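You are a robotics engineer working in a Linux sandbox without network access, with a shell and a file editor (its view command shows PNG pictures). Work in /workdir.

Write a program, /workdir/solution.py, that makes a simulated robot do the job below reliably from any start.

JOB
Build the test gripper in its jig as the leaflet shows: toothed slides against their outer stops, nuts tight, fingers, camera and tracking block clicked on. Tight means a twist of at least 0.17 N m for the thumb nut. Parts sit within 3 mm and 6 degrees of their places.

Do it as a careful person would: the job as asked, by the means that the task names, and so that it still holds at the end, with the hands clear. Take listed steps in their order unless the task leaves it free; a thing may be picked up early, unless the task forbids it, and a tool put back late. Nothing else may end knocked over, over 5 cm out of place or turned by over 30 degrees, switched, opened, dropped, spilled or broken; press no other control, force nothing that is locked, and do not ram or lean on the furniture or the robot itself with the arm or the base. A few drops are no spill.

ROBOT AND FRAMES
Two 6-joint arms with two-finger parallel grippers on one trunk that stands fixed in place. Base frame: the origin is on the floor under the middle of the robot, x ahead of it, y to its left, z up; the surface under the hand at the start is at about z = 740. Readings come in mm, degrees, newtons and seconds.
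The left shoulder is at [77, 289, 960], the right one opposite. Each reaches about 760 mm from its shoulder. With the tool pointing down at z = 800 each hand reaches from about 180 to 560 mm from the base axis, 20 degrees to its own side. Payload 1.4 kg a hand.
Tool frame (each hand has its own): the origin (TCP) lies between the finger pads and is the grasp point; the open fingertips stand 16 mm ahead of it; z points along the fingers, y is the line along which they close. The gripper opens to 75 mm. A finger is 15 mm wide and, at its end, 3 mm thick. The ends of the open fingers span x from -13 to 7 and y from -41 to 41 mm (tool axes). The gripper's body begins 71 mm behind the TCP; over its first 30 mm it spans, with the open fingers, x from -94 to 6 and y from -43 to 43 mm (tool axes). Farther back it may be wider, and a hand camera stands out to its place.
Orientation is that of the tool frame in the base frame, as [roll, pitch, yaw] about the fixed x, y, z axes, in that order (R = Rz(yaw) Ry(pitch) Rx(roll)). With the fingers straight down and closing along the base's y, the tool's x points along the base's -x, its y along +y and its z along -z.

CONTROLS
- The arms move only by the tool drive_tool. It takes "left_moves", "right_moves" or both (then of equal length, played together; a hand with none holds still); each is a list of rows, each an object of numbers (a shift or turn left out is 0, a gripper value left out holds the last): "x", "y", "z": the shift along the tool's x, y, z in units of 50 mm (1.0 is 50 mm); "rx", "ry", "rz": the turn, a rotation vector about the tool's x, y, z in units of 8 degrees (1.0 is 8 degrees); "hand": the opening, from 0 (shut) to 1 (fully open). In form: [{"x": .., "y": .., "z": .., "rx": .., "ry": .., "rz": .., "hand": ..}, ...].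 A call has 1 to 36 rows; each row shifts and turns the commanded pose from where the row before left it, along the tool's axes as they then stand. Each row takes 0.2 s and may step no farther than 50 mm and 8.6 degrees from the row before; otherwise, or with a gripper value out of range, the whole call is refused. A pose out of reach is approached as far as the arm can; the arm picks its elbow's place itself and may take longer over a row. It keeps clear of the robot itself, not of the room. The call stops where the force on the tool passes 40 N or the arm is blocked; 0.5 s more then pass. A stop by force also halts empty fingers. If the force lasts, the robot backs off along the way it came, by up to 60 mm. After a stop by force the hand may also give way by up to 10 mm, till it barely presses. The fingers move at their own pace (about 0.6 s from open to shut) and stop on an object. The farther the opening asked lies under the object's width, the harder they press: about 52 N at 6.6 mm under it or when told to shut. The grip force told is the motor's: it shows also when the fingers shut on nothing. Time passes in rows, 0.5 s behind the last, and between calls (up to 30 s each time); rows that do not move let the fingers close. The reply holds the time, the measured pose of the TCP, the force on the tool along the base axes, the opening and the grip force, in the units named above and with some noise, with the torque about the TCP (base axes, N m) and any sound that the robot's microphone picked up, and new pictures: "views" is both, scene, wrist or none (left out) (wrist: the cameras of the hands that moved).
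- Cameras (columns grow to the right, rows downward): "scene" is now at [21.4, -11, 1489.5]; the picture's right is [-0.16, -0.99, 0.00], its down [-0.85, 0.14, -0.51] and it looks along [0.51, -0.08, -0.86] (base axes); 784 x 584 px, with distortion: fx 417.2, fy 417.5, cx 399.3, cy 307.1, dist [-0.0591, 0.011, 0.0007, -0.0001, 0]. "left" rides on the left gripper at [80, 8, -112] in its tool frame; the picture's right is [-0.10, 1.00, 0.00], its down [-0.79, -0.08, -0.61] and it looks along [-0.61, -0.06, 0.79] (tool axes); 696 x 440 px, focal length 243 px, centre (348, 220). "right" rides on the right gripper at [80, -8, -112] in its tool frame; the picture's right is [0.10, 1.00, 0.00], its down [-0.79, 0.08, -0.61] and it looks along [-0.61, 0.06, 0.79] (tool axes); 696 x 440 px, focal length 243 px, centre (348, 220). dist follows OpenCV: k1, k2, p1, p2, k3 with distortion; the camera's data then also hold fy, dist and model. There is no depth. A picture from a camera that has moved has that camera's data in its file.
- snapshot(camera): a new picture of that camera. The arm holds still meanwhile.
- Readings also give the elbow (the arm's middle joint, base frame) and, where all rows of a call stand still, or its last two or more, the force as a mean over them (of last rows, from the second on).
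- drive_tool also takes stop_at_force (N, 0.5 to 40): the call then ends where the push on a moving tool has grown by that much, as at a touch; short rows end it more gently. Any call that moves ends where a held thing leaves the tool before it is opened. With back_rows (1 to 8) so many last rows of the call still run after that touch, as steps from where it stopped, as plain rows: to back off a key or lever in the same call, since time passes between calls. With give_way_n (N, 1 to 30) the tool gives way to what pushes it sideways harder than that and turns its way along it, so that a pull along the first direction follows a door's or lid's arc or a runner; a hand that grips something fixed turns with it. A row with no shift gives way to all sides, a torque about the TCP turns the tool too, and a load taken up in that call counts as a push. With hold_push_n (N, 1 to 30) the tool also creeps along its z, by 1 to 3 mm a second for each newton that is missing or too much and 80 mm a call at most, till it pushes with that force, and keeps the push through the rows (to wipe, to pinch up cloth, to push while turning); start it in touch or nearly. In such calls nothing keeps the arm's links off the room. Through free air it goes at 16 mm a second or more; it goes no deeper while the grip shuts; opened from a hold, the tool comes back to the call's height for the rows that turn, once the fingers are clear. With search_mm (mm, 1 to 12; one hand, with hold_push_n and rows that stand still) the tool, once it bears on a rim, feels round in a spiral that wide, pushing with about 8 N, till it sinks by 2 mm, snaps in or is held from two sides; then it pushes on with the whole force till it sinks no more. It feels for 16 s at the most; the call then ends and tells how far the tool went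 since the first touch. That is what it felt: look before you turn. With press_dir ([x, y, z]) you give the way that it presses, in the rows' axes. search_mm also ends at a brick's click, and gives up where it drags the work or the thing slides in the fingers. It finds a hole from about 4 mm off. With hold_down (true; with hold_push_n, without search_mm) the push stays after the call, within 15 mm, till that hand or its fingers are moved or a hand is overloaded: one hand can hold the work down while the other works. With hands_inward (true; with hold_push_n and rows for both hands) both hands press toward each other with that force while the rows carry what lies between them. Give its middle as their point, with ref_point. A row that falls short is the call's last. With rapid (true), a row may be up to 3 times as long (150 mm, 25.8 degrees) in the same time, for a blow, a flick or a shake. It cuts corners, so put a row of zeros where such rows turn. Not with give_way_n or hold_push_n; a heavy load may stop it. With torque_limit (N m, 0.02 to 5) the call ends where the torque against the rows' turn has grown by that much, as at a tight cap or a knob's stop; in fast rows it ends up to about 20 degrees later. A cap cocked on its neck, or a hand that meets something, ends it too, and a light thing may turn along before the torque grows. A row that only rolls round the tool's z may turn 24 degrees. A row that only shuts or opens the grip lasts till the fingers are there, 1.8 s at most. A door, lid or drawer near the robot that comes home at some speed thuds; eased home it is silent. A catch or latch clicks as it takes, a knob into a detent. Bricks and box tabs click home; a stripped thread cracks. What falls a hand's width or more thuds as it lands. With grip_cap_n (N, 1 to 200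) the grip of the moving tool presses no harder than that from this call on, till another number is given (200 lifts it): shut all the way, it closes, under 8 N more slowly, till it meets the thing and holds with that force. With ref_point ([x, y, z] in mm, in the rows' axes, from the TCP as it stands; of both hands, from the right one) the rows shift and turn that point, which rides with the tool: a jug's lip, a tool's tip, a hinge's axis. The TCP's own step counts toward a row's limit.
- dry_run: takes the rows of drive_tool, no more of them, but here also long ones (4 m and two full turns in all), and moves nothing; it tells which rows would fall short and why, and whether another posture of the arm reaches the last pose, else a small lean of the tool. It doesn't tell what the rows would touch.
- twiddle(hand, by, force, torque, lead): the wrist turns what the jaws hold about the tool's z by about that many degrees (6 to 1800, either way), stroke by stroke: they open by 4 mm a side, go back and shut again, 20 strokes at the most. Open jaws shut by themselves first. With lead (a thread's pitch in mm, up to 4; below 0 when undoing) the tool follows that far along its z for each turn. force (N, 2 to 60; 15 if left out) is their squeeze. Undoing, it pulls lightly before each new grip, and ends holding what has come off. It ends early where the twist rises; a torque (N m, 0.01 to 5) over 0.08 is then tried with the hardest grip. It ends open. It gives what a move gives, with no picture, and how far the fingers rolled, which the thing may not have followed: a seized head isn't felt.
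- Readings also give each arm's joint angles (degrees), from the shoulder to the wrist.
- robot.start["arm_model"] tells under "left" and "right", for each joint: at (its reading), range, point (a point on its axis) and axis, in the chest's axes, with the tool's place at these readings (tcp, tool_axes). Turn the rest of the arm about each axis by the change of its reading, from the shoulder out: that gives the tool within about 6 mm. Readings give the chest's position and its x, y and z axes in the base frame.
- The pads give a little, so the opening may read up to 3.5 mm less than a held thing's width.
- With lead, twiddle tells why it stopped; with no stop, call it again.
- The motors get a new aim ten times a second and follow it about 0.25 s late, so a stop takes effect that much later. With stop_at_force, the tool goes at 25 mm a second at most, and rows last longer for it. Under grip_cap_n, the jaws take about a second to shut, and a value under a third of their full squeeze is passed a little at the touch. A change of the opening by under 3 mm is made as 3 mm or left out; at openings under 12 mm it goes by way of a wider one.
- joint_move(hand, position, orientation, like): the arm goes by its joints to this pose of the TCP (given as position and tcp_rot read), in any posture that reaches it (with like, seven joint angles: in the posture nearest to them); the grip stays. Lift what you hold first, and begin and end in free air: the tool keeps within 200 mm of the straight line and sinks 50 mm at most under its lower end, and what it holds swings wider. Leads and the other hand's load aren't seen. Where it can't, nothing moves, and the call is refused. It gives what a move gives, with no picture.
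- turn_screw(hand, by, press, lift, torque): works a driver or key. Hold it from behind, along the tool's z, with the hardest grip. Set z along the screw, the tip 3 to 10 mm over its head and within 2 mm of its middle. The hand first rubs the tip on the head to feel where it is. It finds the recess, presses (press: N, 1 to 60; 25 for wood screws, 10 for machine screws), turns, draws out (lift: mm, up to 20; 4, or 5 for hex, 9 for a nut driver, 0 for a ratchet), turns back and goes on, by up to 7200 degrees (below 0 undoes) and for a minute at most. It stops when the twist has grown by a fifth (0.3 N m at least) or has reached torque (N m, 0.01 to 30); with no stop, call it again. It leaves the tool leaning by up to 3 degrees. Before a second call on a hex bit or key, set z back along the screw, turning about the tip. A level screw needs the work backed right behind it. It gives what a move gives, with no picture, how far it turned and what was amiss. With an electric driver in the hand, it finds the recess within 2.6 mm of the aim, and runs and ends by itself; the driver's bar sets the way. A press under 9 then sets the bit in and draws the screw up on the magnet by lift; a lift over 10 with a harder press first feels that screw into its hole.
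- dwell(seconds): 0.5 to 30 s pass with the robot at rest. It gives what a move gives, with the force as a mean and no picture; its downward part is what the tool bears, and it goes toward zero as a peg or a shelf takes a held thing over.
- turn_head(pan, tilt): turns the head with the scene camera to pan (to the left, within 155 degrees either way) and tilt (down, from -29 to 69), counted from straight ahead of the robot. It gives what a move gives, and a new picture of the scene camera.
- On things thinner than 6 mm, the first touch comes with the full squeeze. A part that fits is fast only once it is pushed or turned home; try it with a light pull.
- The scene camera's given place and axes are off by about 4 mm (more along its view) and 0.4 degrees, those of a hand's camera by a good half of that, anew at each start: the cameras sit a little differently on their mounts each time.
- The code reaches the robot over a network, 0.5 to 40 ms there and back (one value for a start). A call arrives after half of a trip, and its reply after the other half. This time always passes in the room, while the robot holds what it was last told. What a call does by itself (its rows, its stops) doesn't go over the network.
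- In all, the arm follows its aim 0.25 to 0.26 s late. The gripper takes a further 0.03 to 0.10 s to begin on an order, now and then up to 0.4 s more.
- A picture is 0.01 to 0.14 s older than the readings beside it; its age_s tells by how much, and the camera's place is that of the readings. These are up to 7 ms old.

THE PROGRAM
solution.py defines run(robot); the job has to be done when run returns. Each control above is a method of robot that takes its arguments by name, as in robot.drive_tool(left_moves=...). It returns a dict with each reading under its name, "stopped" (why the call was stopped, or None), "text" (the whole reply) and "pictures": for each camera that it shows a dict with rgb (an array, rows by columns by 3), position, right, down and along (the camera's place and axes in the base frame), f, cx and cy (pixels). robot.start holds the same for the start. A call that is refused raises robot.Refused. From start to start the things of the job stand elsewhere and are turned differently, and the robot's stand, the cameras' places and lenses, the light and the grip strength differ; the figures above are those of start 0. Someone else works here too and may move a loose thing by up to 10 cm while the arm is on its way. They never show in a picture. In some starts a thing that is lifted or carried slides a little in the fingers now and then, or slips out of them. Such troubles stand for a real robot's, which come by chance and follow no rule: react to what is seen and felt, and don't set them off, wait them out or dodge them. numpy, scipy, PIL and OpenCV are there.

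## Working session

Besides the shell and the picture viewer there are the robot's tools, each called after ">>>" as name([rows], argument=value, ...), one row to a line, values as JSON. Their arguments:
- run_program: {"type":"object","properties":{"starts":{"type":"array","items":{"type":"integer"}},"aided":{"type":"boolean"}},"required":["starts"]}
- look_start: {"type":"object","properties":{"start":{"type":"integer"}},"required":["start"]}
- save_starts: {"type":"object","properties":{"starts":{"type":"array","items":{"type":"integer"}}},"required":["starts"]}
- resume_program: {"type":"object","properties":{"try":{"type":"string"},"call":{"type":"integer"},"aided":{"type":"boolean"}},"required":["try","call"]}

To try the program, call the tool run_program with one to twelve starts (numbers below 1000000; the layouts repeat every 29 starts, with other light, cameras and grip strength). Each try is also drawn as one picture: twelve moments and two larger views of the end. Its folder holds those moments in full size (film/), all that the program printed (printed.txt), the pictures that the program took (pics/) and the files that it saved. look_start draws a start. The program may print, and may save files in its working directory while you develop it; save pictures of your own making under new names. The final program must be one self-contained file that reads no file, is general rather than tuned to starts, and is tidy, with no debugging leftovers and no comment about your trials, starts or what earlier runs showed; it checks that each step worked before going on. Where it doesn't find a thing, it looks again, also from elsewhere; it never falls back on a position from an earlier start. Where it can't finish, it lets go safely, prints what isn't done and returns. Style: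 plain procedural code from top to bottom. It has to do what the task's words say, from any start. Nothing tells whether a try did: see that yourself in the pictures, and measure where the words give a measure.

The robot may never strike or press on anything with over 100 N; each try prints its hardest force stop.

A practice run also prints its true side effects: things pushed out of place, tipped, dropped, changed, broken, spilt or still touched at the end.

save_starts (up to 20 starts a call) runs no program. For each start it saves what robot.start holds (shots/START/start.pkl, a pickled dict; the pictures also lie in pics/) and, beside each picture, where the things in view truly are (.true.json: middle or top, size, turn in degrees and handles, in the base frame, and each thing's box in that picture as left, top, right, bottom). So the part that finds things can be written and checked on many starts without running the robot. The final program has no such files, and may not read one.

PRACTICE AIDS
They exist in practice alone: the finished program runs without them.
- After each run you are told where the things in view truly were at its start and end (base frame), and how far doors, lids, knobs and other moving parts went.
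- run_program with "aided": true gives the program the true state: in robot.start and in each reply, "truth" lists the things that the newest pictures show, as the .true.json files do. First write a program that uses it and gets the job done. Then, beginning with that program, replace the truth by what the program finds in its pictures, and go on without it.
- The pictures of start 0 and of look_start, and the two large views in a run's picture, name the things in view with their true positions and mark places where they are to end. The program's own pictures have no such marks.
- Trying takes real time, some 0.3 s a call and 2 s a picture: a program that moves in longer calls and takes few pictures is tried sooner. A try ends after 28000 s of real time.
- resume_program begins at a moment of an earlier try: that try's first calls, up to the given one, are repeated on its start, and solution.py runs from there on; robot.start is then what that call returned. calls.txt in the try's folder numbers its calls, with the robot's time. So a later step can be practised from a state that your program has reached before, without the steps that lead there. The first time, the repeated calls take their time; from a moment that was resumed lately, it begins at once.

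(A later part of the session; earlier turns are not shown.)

```bash
cd /workdir; cat build.sh; wc -l src/*.py
```

```text
#!/bin/bash
# usage: build.sh [experiment.py]  -> solution.py (dev build when an experiment is given, else the clean final file)
cd /workdir
if [ -n "$1" ]; then cat src/[a-z]_*.py src/zz_dev.py "$1" > solution.py
else cat src/[a-z]_*.py | grep -v -E '^\s*(say\(|DEV\[|checkpoint\(|report\(\))|# DEV$' > solution.py; python3 w/lint.py solution.py; fi
python3 -m py_compile solution.py && wc -l solution.py
   157 src/a_geom.py
   204 src/b_shapes.py
   288 src/c_kit.py
   187 src/d_edges.py
   114 src/e_arm.py
   303 src/f_world.py
   271 src/g_find.py
   162 src/h_move.py
   285 src/i_look.py
   207 src/j_plan.py
   336 src/k_work.py
    73 src/l_nuts.py
   263 src/m_job.py
    56 src/zz_dev.py
  2906 total
```

```bash
cd /workdir; cat src/m_job.py
```

```text
# ---------------------------------------------------------------------------
# The job: each step is tried until it is seen to be done
# ---------------------------------------------------------------------------

ATTEMPTS = 7
MISHAPS = (Trouble, ValueError, ArithmeticError, QhullError, cv2.error)  # an odd picture may also upset a fit
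AWKWARD = 45.0  # the cost of a slanted grasp from which on the part is rather raked


def back_off(hand):
    """Draws a hand out of wherever it is; returns the part that it still holds."""
    if ARMS[hand]["opening"] < 1.5:
        forget(held_by(hand))
    thing = held_by(hand)
    if not thing and ARMS[hand]["squeeze"] > 10:
        set_jaws(hand, ARMS[hand]["opening"] + 12)
    tool = place_of(hand)
    if room_at(hand, ARMS[hand]["q"], surroundings(hand), None, 20.0) < 15:
        path = straight(hand, tool, shift(z=45) @ tool if thing else standoff(tool))
        drive(hand, np.clip(path, JOINT_LOW, JOINT_HIGH), NEAR)
    return thing


def put_aside(thing):
    """Stands a held part on a free spot of the table, firmly if the hand can, or else as it hangs."""
    hand, around = thing["parent"], surroundings(thing["parent"])
    opening, hanging = min(WIDE_OPEN, ARMS[hand]["opening"] + 14), pose((DOWN @ thing["pose"])[:3, :3])
    hanging = shift(z=4 - apply(hanging, thing["shape"]["hull"])[:, 2].min()) @ hanging
    for rests in (steady_poses(thing["kind"]), resting_poses(thing["kind"]), [hanging]):
        places = np.array([shift(*spot, TABLE) @ rz(yaw) @ rest for spot in free_spots(thing, 3)
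                           for rest in rests for yaw in range(0, 360, 15)])
        tools = tool_for(thing, places)
        for i in np.argsort(angle_between(tools[:, :3, 2], -UP)):
            q = readings_for(hand, np.array([shift(z=3) @ tools[i], standoff(tools[i])]))
            if (joint_room(q).min() > 5 and trunk_room(hand, q).min() > 10
                    and room_at(hand, q[0], around, opening, 2.0) > 1):
                return set_down(thing, places[i], opening)
    raise Trouble(f"no place was found to set the {thing['kind']} down")


def clear_hands():
    """Brings both hands empty to their parking places."""
    for hand in HANDS:
        thing = back_off(hand)
        if thing:
            put_aside(thing)
            lose(thing)
    for hand in HANDS:
        park(hand)


def keep_trying(action, *arguments):
    """Does something, with cleared hands anew after each trouble."""
    for attempt in range(ATTEMPTS):
        try:
            if attempt:
                clear_hands()
            return action(attempt, *arguments)
        except MISHAPS as trouble:
            say('' if isinstance(trouble,Trouble) else traceback.format_exc())
            print(f"Trouble: {trouble}.")
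    raise Trouble("too many tries have failed")


def survey(attempt):
    """Finds the workplace, from another angle with each attempt."""
    call("turn_head", pan=(0, 7, -7)[attempt % 3], tilt=57 - 2 * (attempt // 3))
    find_workplace()
    for hand in HANDS:
        calibrate(hand)
    take_stock()
    if not things_of("card"):
        find_card()
    report()


def is_at_seat(thing, step):
    return length((middle_of(thing) - apply(seat_of(step), thing["shape"]["centre"]))[:2]) < 20


def is_on_work(thing):
    lowest = apply(place_of(thing), thing["shape"]["hull"])[:, 2].min()
    return lowest > TABLE + 15 and length((middle_of(thing) - middle_of(WORLD["housing"]))[:2]) < 90


def loose_parts(step):
    """The parts that may serve for a step; one that is already at the seat or on the work comes before all others."""
    parts = [thing for thing in things_of(step["kind"]) if is_loose(thing)]
    return [thing for thing in parts if is_at_seat(thing, step)] or list(filter(is_on_work, parts)) or parts


def search_seat(step, attempt):
    """Looks at a seat and notes the part that stands in or over it, if there is one."""
    kind, seat = step["kind"], seat_of(step)
    for thing in loose_parts(step):
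        if is_at_seat(thing, step):
            forget(thing)
    place = apply(seat, KINDS[kind]["shape"]["centre"])
    hand = hand_for(place)
    view = go_and_look(hand, place, sight_cost(bearing(hand, place) + (0, 45, -45)[attempt % 3], 42))
    fits = [fit_guess(view, kind, shift(z=z) @ seat, [2.5, 2.5, 2.5, 4, 4, 5])
            for z in np.arange(0, step["entry"] + 5, 4)]
    best = max(filter(None, fits), key=lambda fit: fit["merit"], default=None)
    say('  search seat',best and (best['met'],colour_fill(view, kind, best["place"]),to_twist(inverse(seat)@best['place'])))
    if best and best["met"] > 0.55 and ("faint" in KINDS[kind] or colour_fill(view, kind, best["place"])[0] > 0.6):
        thing = add_thing(kind, best["place"], [2, 2, 2, 3, 3, 3])
        if not measure(view, thing):
            forget(thing)


def find_parts(step, attempt):
    """Brings the knowledge of the table up to date and returns the parts that may serve for a step. A part that keeps
    giving trouble may lie in an odd way, so it is then sought as a fallen one."""
    take_stock()
    if attempt in (3, 5) and step["kind"] in WORLD["handled"]:
        for thing in loose_parts(step):
            forget(thing)
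    if step["label"] in WORLD["tried"]:
        search_seat(step, attempt)
    if not loose_parts(step) and step["kind"] == "card":
        find_card()
    if surplus(step["kind"]) < 0 and step["kind"] in WORLD["handled"]:
        find_fallen(step["kind"], attempt)
    if not loose_parts(step):
        doubtful = [thing for thing in THINGS if surplus(thing["kind"]) > 0 or attempt == 3 and thing["kind"] != "card"]
        for thing in doubtful:
            lose(thing)
        take_stock(3 + attempt)
    if not loose_parts(step):
        raise Trouble(f"the {step['label']} was not found")
    return loose_parts(step)


def plan_fetch(thing, step, shunned):
    """The next carry on a part's way. A block that lies may have its marker anywhere, so it is first stood up."""
    if thing["kind"] == "pinion":
        find_bore(thing)
    seats = list(shift(z=step["drop"]) @ seat_of(step, alike(step["kind"])))
    lift = max(LIFT, step["entry"] + 15 if is_at_seat(thing, step) else 0)
    plan = not thing.get("unread") and plan_grasp(thing, lift, seats, step["entry"] + 25 - step["drop"], shunned)
    if plan:
        return dict(plan, fits=plan["seat"] is not None)
    return plan_topple(thing, lift, shunned) or plan_slanted_grasp(thing, lift, shunned)


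def draw_nearer(step):
    """Rakes a part that is hard to grip to where there is more room and reach; returns whether it could."""
    for thing in loose_parts(step):
        nearer = hand_for(middle_of(thing))
        for hand in () if is_at_seat(thing, step) or is_on_work(thing) else (nearer, OTHER[nearer]):
            plan = plan_rake(thing, hand)
            if plan:
                say('RAKE',thing['kind'],middle_of(thing),hand,plan[1],readings_for(hand,place_of(thing)@plan[0]))
                rake(thing, hand, *plan)
                take_stock(3)
                return True
    return False


def fetch(step, shunned):
    """Picks up a part for a step in a way that lets it be fitted; returns it with the plan."""
    for _ in range(7):
        plans = [plan for plan in [plan_fetch(thing, step, shunned) for thing in loose_parts(step)] if plan]
        if all(plan["to"] is None and plan["cost"] > AWKWARD for plan in plans) and draw_nearer(step):
            continue
        if not plans:
            raise Trouble(f"no way was found to take the {step['label']}")
        plan = min(plans, key=lambda plan: (plan["to"] is None, plan["cost"]))
        thing = plan["thing"]
        say(step['label'],brief(plan))
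        pick(thing, plan, shunned)
        if plan.get("fits"):
            return thing, plan
        if plan["to"] is None:
            put_aside(thing)
        else:
            set_down(thing, plan["to"], plan["release"])
            say('  set down',thing['seen'],to_twist(inverse(plan['to'])@place_of(thing)))
        if not thing["seen"] or plan["seat"] is not None:
            lose(thing)
            take_stock(3)
    raise Trouble(f"the {step['label']} could not be brought into a fit hold")


def is_seated(thing, step, height=2.2):
    """Only a slide can be down and yet aside of its seat, so the others are allowed what a picture may err by."""
    miss, aside = miss_of(thing, step), 2.2 if step["kind"] == "slide" else 3.5
    say('  seated?',thing['seen'],miss)
    return length(miss[:2]) < aside and -5 < miss[2] < height and length(miss[3:]) < 4


def do_step(attempt, step, shunned):
    """Fits a step's part, unless it is seen to be in its seat already, and checks it."""
    if step["label"] in WORLD["built"]:
        return
    thing = find_parts(step, attempt)[0]
    if step["snaps"] or not is_seated(thing, step, step["entry"] - 0.5 if step["kind"] == "nut" else 2.2):
        thing, plan = fetch(step, shunned)
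        WORLD["tried"].add(step["label"])
        shunned.append(plan["tool"])
        if step["snaps"]:
            return snap_on(thing, step, plan)
        put_in(thing, step, plan)
        if not thing["seen"]:
            raise Trouble(f"the {step['label']} is not seen in its seat")
    if step["kind"] == "nut":
        screw_down(thing, step)
    if not is_seated(thing, step):
        raise Trouble(f"the {step['label']} does not sit right")
    build_on(thing, step)


def draw_out(attempt, hand):
    """Sees whether the finger on a hand's side wears its tip and its slide stands at the outer stop; if not, the tip
    is put on again and the slide is drawn out by the finger."""
    do_step(attempt, step_named(hand + " fingertip"), [])
    step, slide, finger = step_named(hand + " slide"), WORLD["built"][hand + " slide"], WORLD["built"][hand + " finger"]
    outward = place_of(slide)[:3, 0]
    for force in (4, 6, None):
        park(OTHER[hand])
        loosen(slide, place_of(slide), [1.5, 0, 0, 0, 0, 0])
        go_and_look(hand, middle_of(finger), sight_cost((0, 25, -25)[attempt % 3], 35))
        say('  slide',finger['seen'],miss_of(slide,step))
        if WORLD["built"][hand + " fingertip"]["seen"] is False:
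            forget(WORLD["built"].pop(hand + " fingertip"))
            raise Trouble(f"the {hand} fingertip is not seen on its finger")
        if finger["seen"] and miss_of(slide, step)[0] > (-1 if force == 4 else -1.5):
            return
        if not finger["seen"] or not force:
            raise Trouble(f"the {step['label']} is not seen at its outer stop")
        plan = plan_grasp(finger, 0, [place_of(finger)], 0, [])
        if not plan:
            raise Trouble(f"no way was found to draw the {step['label']} out")
        say(step['label'],brief(plan))
        reach_for(finger, plan)
        set_jaws(plan["hand"], 0)
        aims = [loaded(plan["hand"], aimed_at(plan["hand"]), place_of(slide)[:3, 3], share * (force * outward - 2 * UP))
                for share in (1, 1, 1, 1, 0.2)]
        move(plan["hand"], aims, NEAR)
        let_go(plan["hand"], plan["opening"])


def run(robot):
    begin(robot)
    try:
        for hand in HANDS:
            move(hand, [raised(hand, ARMS[hand]["q"], 40), parked(hand)], TRAVEL)
        keep_trying(survey)
        for step in STEPS:
            checkpoint(f"s{STEPS.index(step)}")
            keep_trying(do_step, step, [])
            print(f"The {step['label']} is in place.")
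            if step["label"] == "near thumb nut":
                keep_trying(retighten)
        checkpoint("s15")
        for hand in HANDS:
            keep_trying(draw_out, hand)
        print("The gripper is built.")
    except Trouble as trouble:
        missing = [step["label"] for step in STEPS if step["label"] not in WORLD["built"]]
        print(f"Stopped, as {trouble}. Not done: {', '.join(missing + ['the last check of the slides'])}.")
    with contextlib.suppress(*MISHAPS):
        clear_hands()
```

```bash
cd /workdir; cat src/j_plan.py
```

```text
# ---------------------------------------------------------------------------
# Planning grasps: which hand takes a part how, and where it is set down to be taken anew
# ---------------------------------------------------------------------------

PAD_DEPTHS = {4: 0.0, 8: 1.0, 11: 3.0, 14: 7.0}  # how far toward the fingertips the grip point lies, and its cost
STANDOFF, LIFT = 40.0, 30.0
REGRASP_COST = 25.0


def grasps(kind):
    """All ways to hold a part: the tool's poses in its frame, with grip frames, widths and costs."""
    if "grasps" not in KINDS[kind]:
        rows = [(shift(*point) @ turn_onto(Y_AXIS, axis) @ rz(flip) @ ry(angle), depth, width, cost + PAD_DEPTHS[depth])
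                for point, axis, width, cost in KINDS[kind]["grips"] for flip in (0, 180)
                for angle in range(0, 360, 10) for depth in PAD_DEPTHS]
        grips, depths, widths, costs = (np.array(column) for column in zip(*rows))
        tools = grips @ np.array([shift(1.5, 0, -depth) for depth in depths])
        KINDS[kind]["grasps"] = dict(tools=tools, grips=grips, widths=widths, costs=costs, fits={})
    return KINDS[kind]["grasps"]


def grasp_fits(kind, i):
    """Whether the hand can close on the part without meeting it anywhere else."""
    data = grasps(kind)
    if i not in data["fits"]:
        part = [(KINDS[kind]["shape"], np.eye(4))]
        data["fits"][i] = all(clearance(hand_shapes(data["tools"][i], data["widths"][i] + spare), part, 2.0) > 1.3
                              for spare in (4, 12))
    return data["fits"][i]


def standoff(tool):
    return shift(*STANDOFF * unit(UP - tool[:3, 2])) @ tool


def stance_costs(hand, kind, T, rise):
    """What each grasp costs with the part at a pose, from which it has to rise; infinite where the arm can't."""
    data = grasps(kind)
    tools, costs = T @ data["tools"], np.full(len(data["tools"]), np.inf)
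    i = np.flatnonzero(tools[:, 2, 2] < 0.02)
    i = i[joint_room(joints_for(hand, tools[i])) > -8]
    i = i[apply(tools[i], HAND_CORNERS * [1, 0.5, 1])[..., 2].min(1) > TABLE + 0.5]
    q = np.array([readings_for(hand, shift(z=z) @ tools[i]) for z in (0, rise)])
    room, stretch = joint_room(q).min(0) * (trunk_room(hand, q[0]) > 10), np.maximum(80 - q[..., 2].min(0), 0)
    lean = angle_between(tools[i, :3, 2], -UP)
    costs[i] = np.where(room > 5, (lean / 25) ** 2 + (np.maximum(18 - room, 0) / 3) ** 2 + (stretch / 17) ** 3, np.inf)
    return costs


def stance_opening(hand, kind, i, T, rise, around, narrow=False):
    """How wide the jaws may open with the part at a pose; None if the hand has no room there or on its way.
    If it may be narrow, they need no more room than just to let go."""
    data, body = grasps(kind), KINDS[kind]["shape"]
    tool, width = T @ data["tools"][i], data["widths"][i]
    poses = [tool, between(tool, standoff(tool), 0.4), shift(z=rise / 2) @ tool, standoff(tool)]
    readings = readings_for(hand, np.array(poses))
    if joint_room(readings).min() < 2 or trunk_room(hand, readings).min() < 0:
        return None
    for spare in (18, 12, 7) + (3,) * narrow:
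        opening, margins = min(width + spare, WIDE_OPEN), (1.5, 2.5, 2.5, 6) if spare > 3 else (0.1, 0.1, 0.1, 4)
        if (all(clearance(arm_shapes(hand, q, opening)[-7:], around, margin) >= margin
                for q, margin in zip(readings, margins))
                and all(clearance(hand_shapes(U, opening), [(body, T)], 1.0) > 0.8 for U in poses[1::2])):
            return opening
    return None


def free_spots(thing, count):
    """Clear places on the table to set a part down, one each near a few points that the hands reach well."""
    table = things_of("table")[0]
    grid = np.array([[x, y, TABLE + 8] for x in np.arange(table["pose"][0, 3] - 300, 520, 15)
                     for y in np.arange(-420, 421, 15.0)])
    room = np.min([distance_to(body, apply(inverse(T), grid))
                   for body, T in thing_shapes(thing, table) + WORLD["clutter"]], 0) - thing["shape"]["reach"]
    costs = [np.where(room > 8, np.linalg.norm(grid[:, :2] - wish, axis=1) - 4 * np.minimum(room, 55), np.inf)
             for wish in ((370, 0), (390, -280), (390, 280))[:count]]
    return [grid[cost.argmin(), :2] for cost in costs if np.isfinite(cost.min())]


def cheapest_chain(costs, goals, usable):
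    """The cheapest list of (hold, from, to) from the first place to one of the goals.
    costs[place, hold] gets struck out where usable(place, hold) says no."""
    while True:
        left, levels = np.where(goals, 0, np.inf), []
        for _ in range(1 if goals[1:].all() else 4):
            left[0] = np.inf
            onward = costs + left[:, None]
            through = costs + onward.min(0) + REGRASP_COST
            levels.append((through.argmin(1), onward.argmin(0)))
            left = np.where(goals, 0, through.min(1))
        if not np.isfinite(left[0]):
            return None
        chain, place = [], 0
        for holds, places in levels[::-1]:
            if not goals[place]:
                chain.append((holds[place], place, places[holds[place]]))
                place = chain[-1][2]
        failed = next(((place, hold) for hold, *ends in chain for place in ends if not usable(place, hold)), None)
        if failed is None:
            return chain
        costs[failed] = np.inf


def grasp_costs(kind, shunned, slant=np.eye(4)):
    """What each grasp costs in itself; those like the ones that have failed cost more."""
    data = grasps(kind)
    axes = (slant @ data["tools"])[:, :3, 1:3].swapaxes(1, 2)
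    return data["costs"] + sum(15 * (angle_between(axes, tool[:3, 1:3].T).max(1) < 25) for tool in shunned)


def plan_grasp(thing, lift, seats, rise, shunned):
    """The next carry on a part's way to one of its seats; None if there is no way."""
    kind, data = thing["kind"], grasps(thing["kind"])
    count, around = len(data["tools"]), thing_shapes(thing) + WORLD["clutter"]
    for regrasping, narrow in ((False, False), (True, False), (True, True)):
        places = [(place_of(thing), lift)] + [(seat, rise) for seat in seats]
        for spot in free_spots(thing, 3) if regrasping else []:
            places += [(shift(*spot, TABLE) @ rz(yaw) @ rest, LIFT)
                       for rest in steady_poses(kind) for yaw in range(0, 360, 30)]
        goals = np.isin(np.arange(len(places)) - 1, range(len(seats)))
        costs = np.array([np.concatenate([stance_costs(hand, kind, *place) for hand in HANDS])
                          for place in places], np.float32)
        costs += np.tile(grasp_costs(kind, shunned), 2) / 2
        costs[goals] *= 2
        openings = {}

        def usable(place, hold):
            hand, i = HANDS[hold // count], hold % count
            if not grasp_fits(kind, i):
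                costs[:, i::count] = np.inf
                return False
            if (place, hold) not in openings:
                openings[place, hold] = stance_opening(hand, kind, i, *places[place], around,
                                                       narrow and bool(goals[place]))
            return openings[place, hold] is not None

        chain = cheapest_chain(costs, goals, usable)
        if chain:
            hold, _, end = chain[0]
            i, cost = hold % count, costs[0, hold] + costs[end, hold]
            if regrasping or cost < REGRASP_COST + 10:
                return dict(thing=thing, hand=HANDS[hold // count], tool=data["tools"][i], grip=data["grips"][i],
                            width=data["widths"][i], opening=openings[0, hold], release=openings[end, hold], lift=lift,
                            to=places[end][0], seat=end - 1 if goals[end] else None,
                            cost=cost + REGRASP_COST * len(chain))
    return None


def plan_topple(thing, lift, shunned):
    """A carry after which a part comes to rest more nearly upright, if need be by tipping over; None if none does."""
    kind, start = thing["kind"], place_of(thing)
    rests = [rest for rest in sorted(resting_poses(kind), key=lambda rest: -rest[2, 2])
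             if angle_between(rest[:3, 2], UP) < angle_between(start[:3, 2], UP) - 30]
    if rests and plan_grasp(thing, lift, [start], lift, shunned):
        for rest, tilt, spot in itertools.product(rests, (0, 25, 45, 65), free_spots(thing, 1)):
            ends = [shift(*spot, TABLE) @ rz(yaw) @ T
                    for T in tipped_poses(kind, rest, tilt) for yaw in range(0, 360, 30)]
            plan = ends and plan_grasp(thing, lift, ends, LIFT, shunned)
            if plan:
                return plan
    return None


def plan_slanted_grasp(thing, lift, shunned):
    """A grasp that only serves to bring a part out of an awkward place; None if there is none."""
    kind, data = thing["kind"], grasps(thing["kind"])
    grips, around = place_of(thing) @ data["grips"], thing_shapes() + WORLD["clutter"]
    pivots = rz(heading(grips[:, :3, 1]))
    pivots[:, :, 3] = grips[:, :, 3]
    slants = list(itertools.product(range(-36, 37, 12), range(-24, 25, 12), (0, 5), (0, 2.5, 5)))
    poses = np.array([shift(z=up) @ pivots @ rz(yaw) @ ry(tilt) @ rx(pitch) @ inverse(pivots) @ place_of(thing)
                      for yaw, tilt, pitch, up in slants])
    costs = np.array([[stance_costs(hand, kind, T, lift) for hand in HANDS] for T in poses])
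    for row, T, (yaw, tilt, _, up) in zip(costs, poses, slants):
        row += grasp_costs(kind, shunned, inverse(place_of(thing)) @ T) + (yaw / 8) ** 2 + (tilt / 5) ** 2 + 2 * up
    ranking = zip(*np.unravel_index(np.argsort(costs, None)[:np.isfinite(costs).sum()], costs.shape))
    for slant, side, i in itertools.islice((choice for choice in ranking if grasp_fits(kind, choice[2])), 10000):
        opening = stance_opening(HANDS[side], kind, i, poses[slant, i], lift, around)
        if opening:
            tool = inverse(place_of(thing)) @ poses[slant, i] @ data["tools"][i]
            return dict(thing=thing, hand=HANDS[side], tool=tool, grip=data["grips"][i], width=data["widths"][i],
                        opening=opening, lift=lift, to=None, seat=None, cost=costs[slant, side, i])
    return None


def plan_rake(thing, hand):
    """A hand's pose on a part's top and the way along which it can draw the part nearer; None if it can't."""
    T, body, around = place_of(thing), thing["shape"], surroundings(hand, thing)
    hull = apply(T, body["hull"])
    top = hull[hull[:, 2] > hull[:, 2].max() - 2].mean(0)
    ways, others = ring(45, 0, 24), thing_shapes(thing, *things_of("table")) + WORLD["clutter"]
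    rooms = np.array([[clearance([(body, shift(*share * way) @ T)], others, 60) for share in (0.4, 1)] for way in ways])
    costs = np.linalg.norm(top + ways - shoulder(hand), axis=1) - 0.5 * rooms[:, 1]
    turns = np.array([rz(bearing(hand, top) + azimuth) @ ry(180 - lean) @ rz(roll) for lean in range(20, 66, 5)
                      for azimuth in (0, 15, -15, 30, -30, 45, -45)
                      for roll in (0, 30, -30, 60, -60, 85, -85, 105, -105)])
    for margin, way in itertools.product((10, 3), [ways[i] for i in np.argsort(costs) if rooms[i].min() > 5][:8]):
        tools = shift(*top - 4 * unit(way) + 3 * UP) @ turns @ shift(z=-15)
        offsets = (0 * UP, 20 * UP, way, way + 30 * UP)
        stops = np.stack([readings_for(hand, shift(*offset) @ tools) for offset in offsets], 1)
        for i in np.flatnonzero(joint_room(stops).min(1) > 8):
            if (all(room_at(hand, q, around, 0, margin) >= margin for q in stops[i])
                    and clearance(hand_shapes(shift(z=4) @ tools[i], 0), [(body, T)], 1.0) > 0.5):
                return inverse(T) @ tools[i], way
    return None
```

```bash
cd /workdir; cat src/k_work.py
```

```text
# ---------------------------------------------------------------------------
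# Taking hold of a part, setting it down and letting go
# The joints trail their aim by friction. After a run-up they do so alike each time, so it can be allowed for.
# ---------------------------------------------------------------------------

RAKE_PUSH = 5.0


def run_up(hand, near, goal, opening):
    """A joint offset from which every joint comes to near the way it goes on to the goal."""
    q, around = readings_for(hand, near), surroundings(hand)
    back = readings_for(hand, between(near, goal, -1 / gap(near, goal)[0])) - q
    for distance in (15, 25, 35):
        offset = np.where(back > 0, 1, -1) * np.maximum(distance * np.abs(back), 2 * SLACK + 0.3)
        offset = np.clip(q + offset, JOINT_LOW + 1, JOINT_HIGH - 1) - q
        if room_at(hand, q + offset, around, opening, 10.0) > 5:
            break
    return offset


def note_lag(hand, share=0.6):
    arm = ARMS[hand]
    arm["lag"] = share * (arm["q"] - aimed_at(hand)) + (1 - share) * arm.get("lag", 0)


def line_up(hand, near, goal, opening=None):
    """Goes to near on the way to a goal, with a run-up, and notes the lag."""
    q = readings_for(hand, near)
    ARMS[hand]["run-up"] = run_up(hand, near, goal, opening)
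    travel(hand, q + ARMS[hand]["run-up"], opening)
    move(hand, [q], NEAR)
    note_lag(hand, 1)


def close_in(hand, near, goal):
    """Goes back to repeat the run-up, and on through near to the goal."""
    arm, q = ARMS[hand], readings_for(hand, near)
    path = np.vstack([q, q + arm["run-up"], q, straight(hand, near, goal)])
    move(hand, path - arm["lag"], NEAR)


def go_straight(hand, goal, pace=NEAR):
    move(hand, straight(hand, place_of(hand), goal), pace)


def tool_for(thing, T):
    """The pose to ask of a hand so that the part it holds comes to a pose."""
    return T @ inverse(from_twist(ARMS[thing["parent"]]["errors"][JITTER]) @ thing["pose"])


def face(thing, hand, near, goal, opening):
    """Lines a hand up for a part, and makes sure that the part is still there."""
    before = place_of(thing)
    park(OTHER[hand])
    line_up(hand, near, goal, opening)
    look(hand)
    if not thing["seen"]:
        lose(thing)
    if not thing["seen"] or gap(before, place_of(thing))[0] > 6:
        raise Trouble(f"the {thing['kind']} is not where it was")


def note_handling(thing):
    """Keeps the head camera's last picture from before a kind of part is first moved."""
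    WORLD["handled"].setdefault(thing["kind"], WORLD["picture"])


def reach_for(thing, plan):
    """Sets the open jaws round a part."""
    hand, goal = plan["hand"], place_of(thing) @ plan["tool"]
    face(thing, hand, standoff(goal), goal, plan["opening"])
    for allowed in (1.2, 1.6, 2.2, 3.0):
        goal = place_of(thing) @ plan["tool"]
        close_in(hand, standoff(goal), goal)
        note_lag(hand)
        look(hand)
        say('  at grasp: miss',to_twist(inverse(place_of(thing) @ plan["tool"]) @ place_of(hand)),'lag',ARMS[hand]['lag'])
        miss = length((inverse(place_of(thing) @ plan["tool"]) @ place_of(hand))[:3, 3] * [1, 0.7, 1])
        if thing["seen"] is False or miss > 8:
            break
        if miss < allowed:
            return
    raise Trouble(f"the jaws did not get round the {thing['kind']}")


def grip(thing, plan):
    """Shuts the jaws on a part, which they centre and turn square to themselves."""
    hand = plan["hand"]
    note_handling(thing)
    set_jaws(hand, 0)
    say('  width',ARMS[hand]["opening"],plan["width"],DEV['last'][hand+'_grasp_force'])
    excess = ARMS[hand]["opening"] - plan["width"]
    if not -5 < excess < (15 if plan["to"] is None else 2.5):
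        set_jaws(hand, plan["opening"])
        raise Trouble(f"the jaws did not close on the {thing['kind']} as planned")
    hand_over(thing, hand)
    ARMS[hand]["width"] = ARMS[hand]["opening"]
    if excess > 2.5:
        return loosen(thing, place_of(hand), [2, 2, 2, 6, 6, 6])
    frame = thing["pose"] @ plan["grip"]
    pinched = turn_onto(frame[:3, 1], Y_AXIS) @ frame
    pinched[:3, 3] = frame[:3, 3] * [1, 0, 1]
    if gap(frame, pinched)[1] > 5:
        thing["pose"] = pinched @ inverse(plan["grip"])
        loosen(thing, place_of(hand), [2, 0, 2, 0, 5, 0])
    loosen(thing, place_of(hand), [0.3, 3, 0.3, 4, 1, 4])
    hold_to(thing, plan["grip"], pinched, [50, 0.3, 50, 1.1, 50, 1.1])
    if KINDS[thing["kind"]].get("rolls"):
        loosen(thing, place_of(thing), [0, 0, 0, 0, 0, 6])


def check_hold(thing):
    """Looks at the part in the hand; returns whether it has slid."""
    hand, before = thing["parent"], thing["pose"]
    look(hand)
    if ARMS[hand]["opening"] < 1.5:
        forget(thing)
    if held_by(hand) is not thing or ARMS[hand]["opening"] < ARMS[hand]["width"] - 3:
        raise Trouble(f"the {thing['kind']} slipped out of the hand")
    distance, angle = gap(before, thing["pose"])
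    if thing["kind"] == "nut" and angle > 3:
        raise Trouble("the nut has turned in the jaws, and its tilt can't be told from above")
    return distance > 1.5 or angle > 1.5


def pick(thing, plan, shunned):
    """Takes a part and lifts it; a grasp that fails is noted among the shunned."""
    hand = plan["hand"]
    shunned.append(plan["tool"])
    reach_for(thing, plan)
    grip(thing, plan)
    shunned.pop()
    go_straight(hand, shift(z=plan["lift"]) @ place_of(hand))
    check_hold(thing)
    say('  in hand',thing['seen'],to_twist(plan["tool"] @ thing["pose"]),np.sqrt(np.diag(WORLD['cov'])[thing['slot']]))


def let_go(hand, opening, falls=0.0):
    """Opens the jaws, draws them back and looks at what they held, which may fall by so much."""
    thing = held_by(hand)
    if thing:
        hand_over(thing, None)
        thing.pop("play", None)
        thing["pose"] = shift(z=-falls) @ thing["pose"]
        loosen(thing, np.eye(4), [0.7, 0.7, 0.7 + falls / 3, 1.5, 1.5, 1.5])
    set_jaws(hand, opening)
    go_straight(hand, standoff(place_of(hand)))
    look(hand)


def set_down(thing, T, opening):
    """Stands a held part on the table."""
    hand = thing["parent"]
    for _ in range(3):
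        line_up(hand, tool_for(thing, shift(z=15) @ T), tool_for(thing, T))
        if not check_hold(thing):
            break
    close_in(hand, tool_for(thing, shift(z=15) @ T), tool_for(thing, shift(z=-2.5) @ T))
    let_go(hand, opening)
    if not thing["seen"]:
        lose(thing)


def rake(thing, hand, tool, way):
    """Draws a part over the table with the tips of the shut jaws on its top."""
    face(thing, hand, shift(z=20) @ place_of(thing) @ tool, place_of(thing) @ tool, 0)
    note_handling(thing)
    start = place_of(thing) @ tool
    close_in(hand, shift(z=20) @ start, start)
    path = np.vstack([aimed_at(hand), straight(hand, start, shift(*way) @ start) - ARMS[hand]["lag"]])
    pull = RAKE_PUSH * (0.4 * unit(way) - UP)
    aims = [loaded(hand, q, true_frames(hand, q)[6][:3, 3], pull if i else -RAKE_PUSH * UP) for i, q in enumerate(path)]
    lose(thing)
    move(hand, aims[:1] + aims + [path[-1], raised(hand, path[-1], 30)], NEAR / 2)


# ---------------------------------------------------------------------------
# Fitting a part into its seat
# ---------------------------------------------------------------------------

HOVER, DIP = 9.0, 6.0  # how far above the work the run-up ends, and how far into it a first try goes
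SNAP_PUSHES = (14, 18, 22, 27, 32)
PECKS = [(0, 0), (0, 0), (-1.5, 0), (1.5, 0), (0, 1.2), (0, -1.2), (-3, 0), (3, 0), (-1.5, 1.2), (1.5, -1.2),
         (-1.5, -1.2), (1.5, 1.2)]  # along and across the camera's line of sight, along which it judges worst


def seat_of(step, turn=np.eye(4)):
    return place_of(WORLD["built"][step["on"]]) @ step["seat"] @ turn


def miss_of(thing, step):
    """How a part stands as against the nearest of its seats: a shift and a turn in the seat's axes."""
    return min((to_twist(inverse(seat) @ place_of(thing)) for seat in seat_of(step, alike(step["kind"]))),
               key=lambda twist: length(twist[3:]))


def loaded(hand, q, point, force, torque=(0, 0, 0)):
    """The aim with which an arm that is held at q bears on a point with a force and a torque, in base axes."""
    rates = joint_rates(hand, true_frames(hand, q), point)
    torques = np.degrees(rates[:3].T @ force) / 1000 + rates[3:].T @ torque
    return q + torques * (1 / STIFFNESS + np.maximum(ARMS[hand]["errors"][SAG], 0))


def note_touch():
    """The housing has some play in the jig, and the slides have some along their guides."""
    loosen(WORLD["housing"], np.eye(4), [0.15, 0.15, 0.02, 0.03, 0.03, 0.1])
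    for slide in things_of("slide"):
        if slide["parent"] is WORLD["housing"]:
            loosen(slide, place_of(slide), [0.4, 0, 0, 0, 0, 0])


def press(thing, q, force, wiggle=0.0):
    """Bears down on a held part from an aim, wiggling it round and about its axis. The load is taken off again
    within the call, or the arm would count as blocked."""
    hand, point = thing["parent"], place_of(thing)[:3, 3]
    sways = wiggle * rz(np.arange(0, 720, 90) if wiggle else np.zeros(2))[:, :3, 0]
    twists = 0.03 * wiggle * np.sin(np.arange(len(sways)))
    path = [loaded(hand, q, point, sway - force * UP, twist * UP) for sway, twist in zip(sways, twists)]
    steady = loaded(hand, q, point, -force * UP)
    drive(hand, [steady] + path + [steady, q], CARRY)
    note_touch()


def has_snapped(step):
    return step["snaps"] and WORLD["snapped"]


def enter(thing, step, turn, peck):
    """One try at starting a held part into its seat; returns whether it went in."""
    hand, entry = thing["parent"], step["entry"]
    started = (entry + max(entry - DIP, step["free"])) / 2

    def at(height):
        return tool_for(thing, shift(*peck, height) @ seat_of(step, turn))

    for allowed in (0.8, 1.0, 1.3, 2.0, 3.0):
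        close_in(hand, at(entry + HOVER), at(entry + 4))
        note_lag(hand)
        check_hold(thing)
        say('  hover',peck,miss_of(thing,step),ARMS[hand]['lag'])
        if length((place_of(thing) - shift(*peck) @ seat_of(step))[:2, 3]) < allowed:
            break
    path = straight(hand, place_of(hand), at(entry - DIP)) - ARMS[hand]["lag"]
    move(hand, path, NEAR)
    note_touch()
    check_hold(thing)
    say('  dip',miss_of(thing,step))
    nudge = 5 if thing["shape"]["reach"] < 45 else 3
    for firmness, highest in ((1, np.inf), (1.8, entry - 1)):  # firmly only where it has found the chamfer
        if started < miss_of(thing, step)[2] < highest:
            press(thing, path[-1], firmness * nudge, firmness * 1.5)
            check_hold(thing)
            say('  nudged',firmness,miss_of(thing,step))
    return miss_of(thing, step)[2] < started or has_snapped(step)


def push_home(thing, step, turn, height):
    """Leads a started part down to a height over its seat and pushes it if need be; returns whether it is home."""
    hand = thing["parent"]
    goal = tool_for(thing, shift(z=height - 1) @ seat_of(step, turn))
    path = straight(hand, place_of(hand), goal) - ARMS[hand]["lag"]
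    move(hand, path, NEAR)
    for force in (0, 6) + (SNAP_PUSHES if step["snaps"] else (8, 10)):
        if force:
            press(thing, path[-1], force, 1.5 * (force <= 10))
        check_hold(thing)
        say('  pushed',force,miss_of(thing,step),ARMS[hand]['force'])
        over = miss_of(thing, step)[2] - height
        if WORLD["snapped"] if step["snaps"] else over < (2.5 if force else 1.5):
            return True
        if force > 6 and over > step["free"] + 4:
            break
    return False


def lowest_hold(thing, step, turn, opening):
    """How far over its seat a part has to be let go for the jaws to stay clear of the work."""
    around, widths = thing_shapes(), (ARMS[thing["parent"]]["opening"], opening)
    for height in np.arange(0, step["drop"], 1.0):
        tool = shift(z=height) @ seat_of(step, turn) @ inverse(thing["pose"])
        if all(clearance(jaw_shapes(tool, width), around, 1.0) > 0.7 for width in widths):
            return height
    return step["drop"]


def build_on(thing, step):
    """Notes a part as part of the work."""
    mate = WORLD["built"][step["on"]]
    hand_over(thing, mate)
    thing.pop("play", None)
    seat = min(step["seat"] @ alike(step["kind"]), key=lambda seat: gap(seat, thing["pose"])[1])
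    loosen(thing, np.eye(4), [0.2, 0.2, 0.2 + abs(miss_of(thing, step)[2]), 0.3, 0.3, 0.3])
    hold_to(thing, np.eye(4), seat, [0.3, 0.3, 0.3, 0.4, 0.4, 0.7])
    WORLD["built"][step["label"]] = thing
    note_touch()


def put_in(thing, step, plan):
    """Fits a held part into its seat and lets go of it."""
    hand, turn, jams = thing["parent"], alike(step["kind"])[plan["seat"]], 0
    for _ in range(3):
        near = tool_for(thing, shift(z=step["entry"] + HOVER + 3) @ seat_of(step, turn))
        line_up(hand, near, shift(z=-10) @ near)
        if not check_hold(thing):
            break
    sight = rz(heading((place_of(thing) - place_of(hand) @ CAMERA_MOUNT[hand])[:, 3]))[:2, :2]
    for peck in PECKS:
        if enter(thing, step, turn, sight @ peck):
            if step["kind"] == "nut":
                return let_go(hand, plan["release"])
            height = lowest_hold(thing, step, turn, plan["release"])
            thing["play"] = [0, 0, 3, 0, 0, 0]
            if push_home(thing, step, turn, height):
                if step["snaps"]:
                    build_on(thing, step)
                return let_go(hand, plan["release"], max(0.0, miss_of(thing, step)[2]))
            go_straight(hand, tool_for(thing, shift(z=step["entry"] + HOVER) @ seat_of(step, turn)))
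            del thing["play"]
            jams += 1
            if jams == 3:
                break
    raise Trouble(f"the {step['label']} does not go in")


def snap_on(thing, step, plan):
    """Once a part has been heard to snap on it belongs to the work, whatever comes after, and is never pulled at."""
    WORLD["snapped"] = False
    try:
        put_in(thing, step, plan)
    finally:
        if WORLD["snapped"] and step["label"] not in WORLD["built"]:
            forget(thing)
            THINGS.append(thing)
            build_on(thing, step)
```

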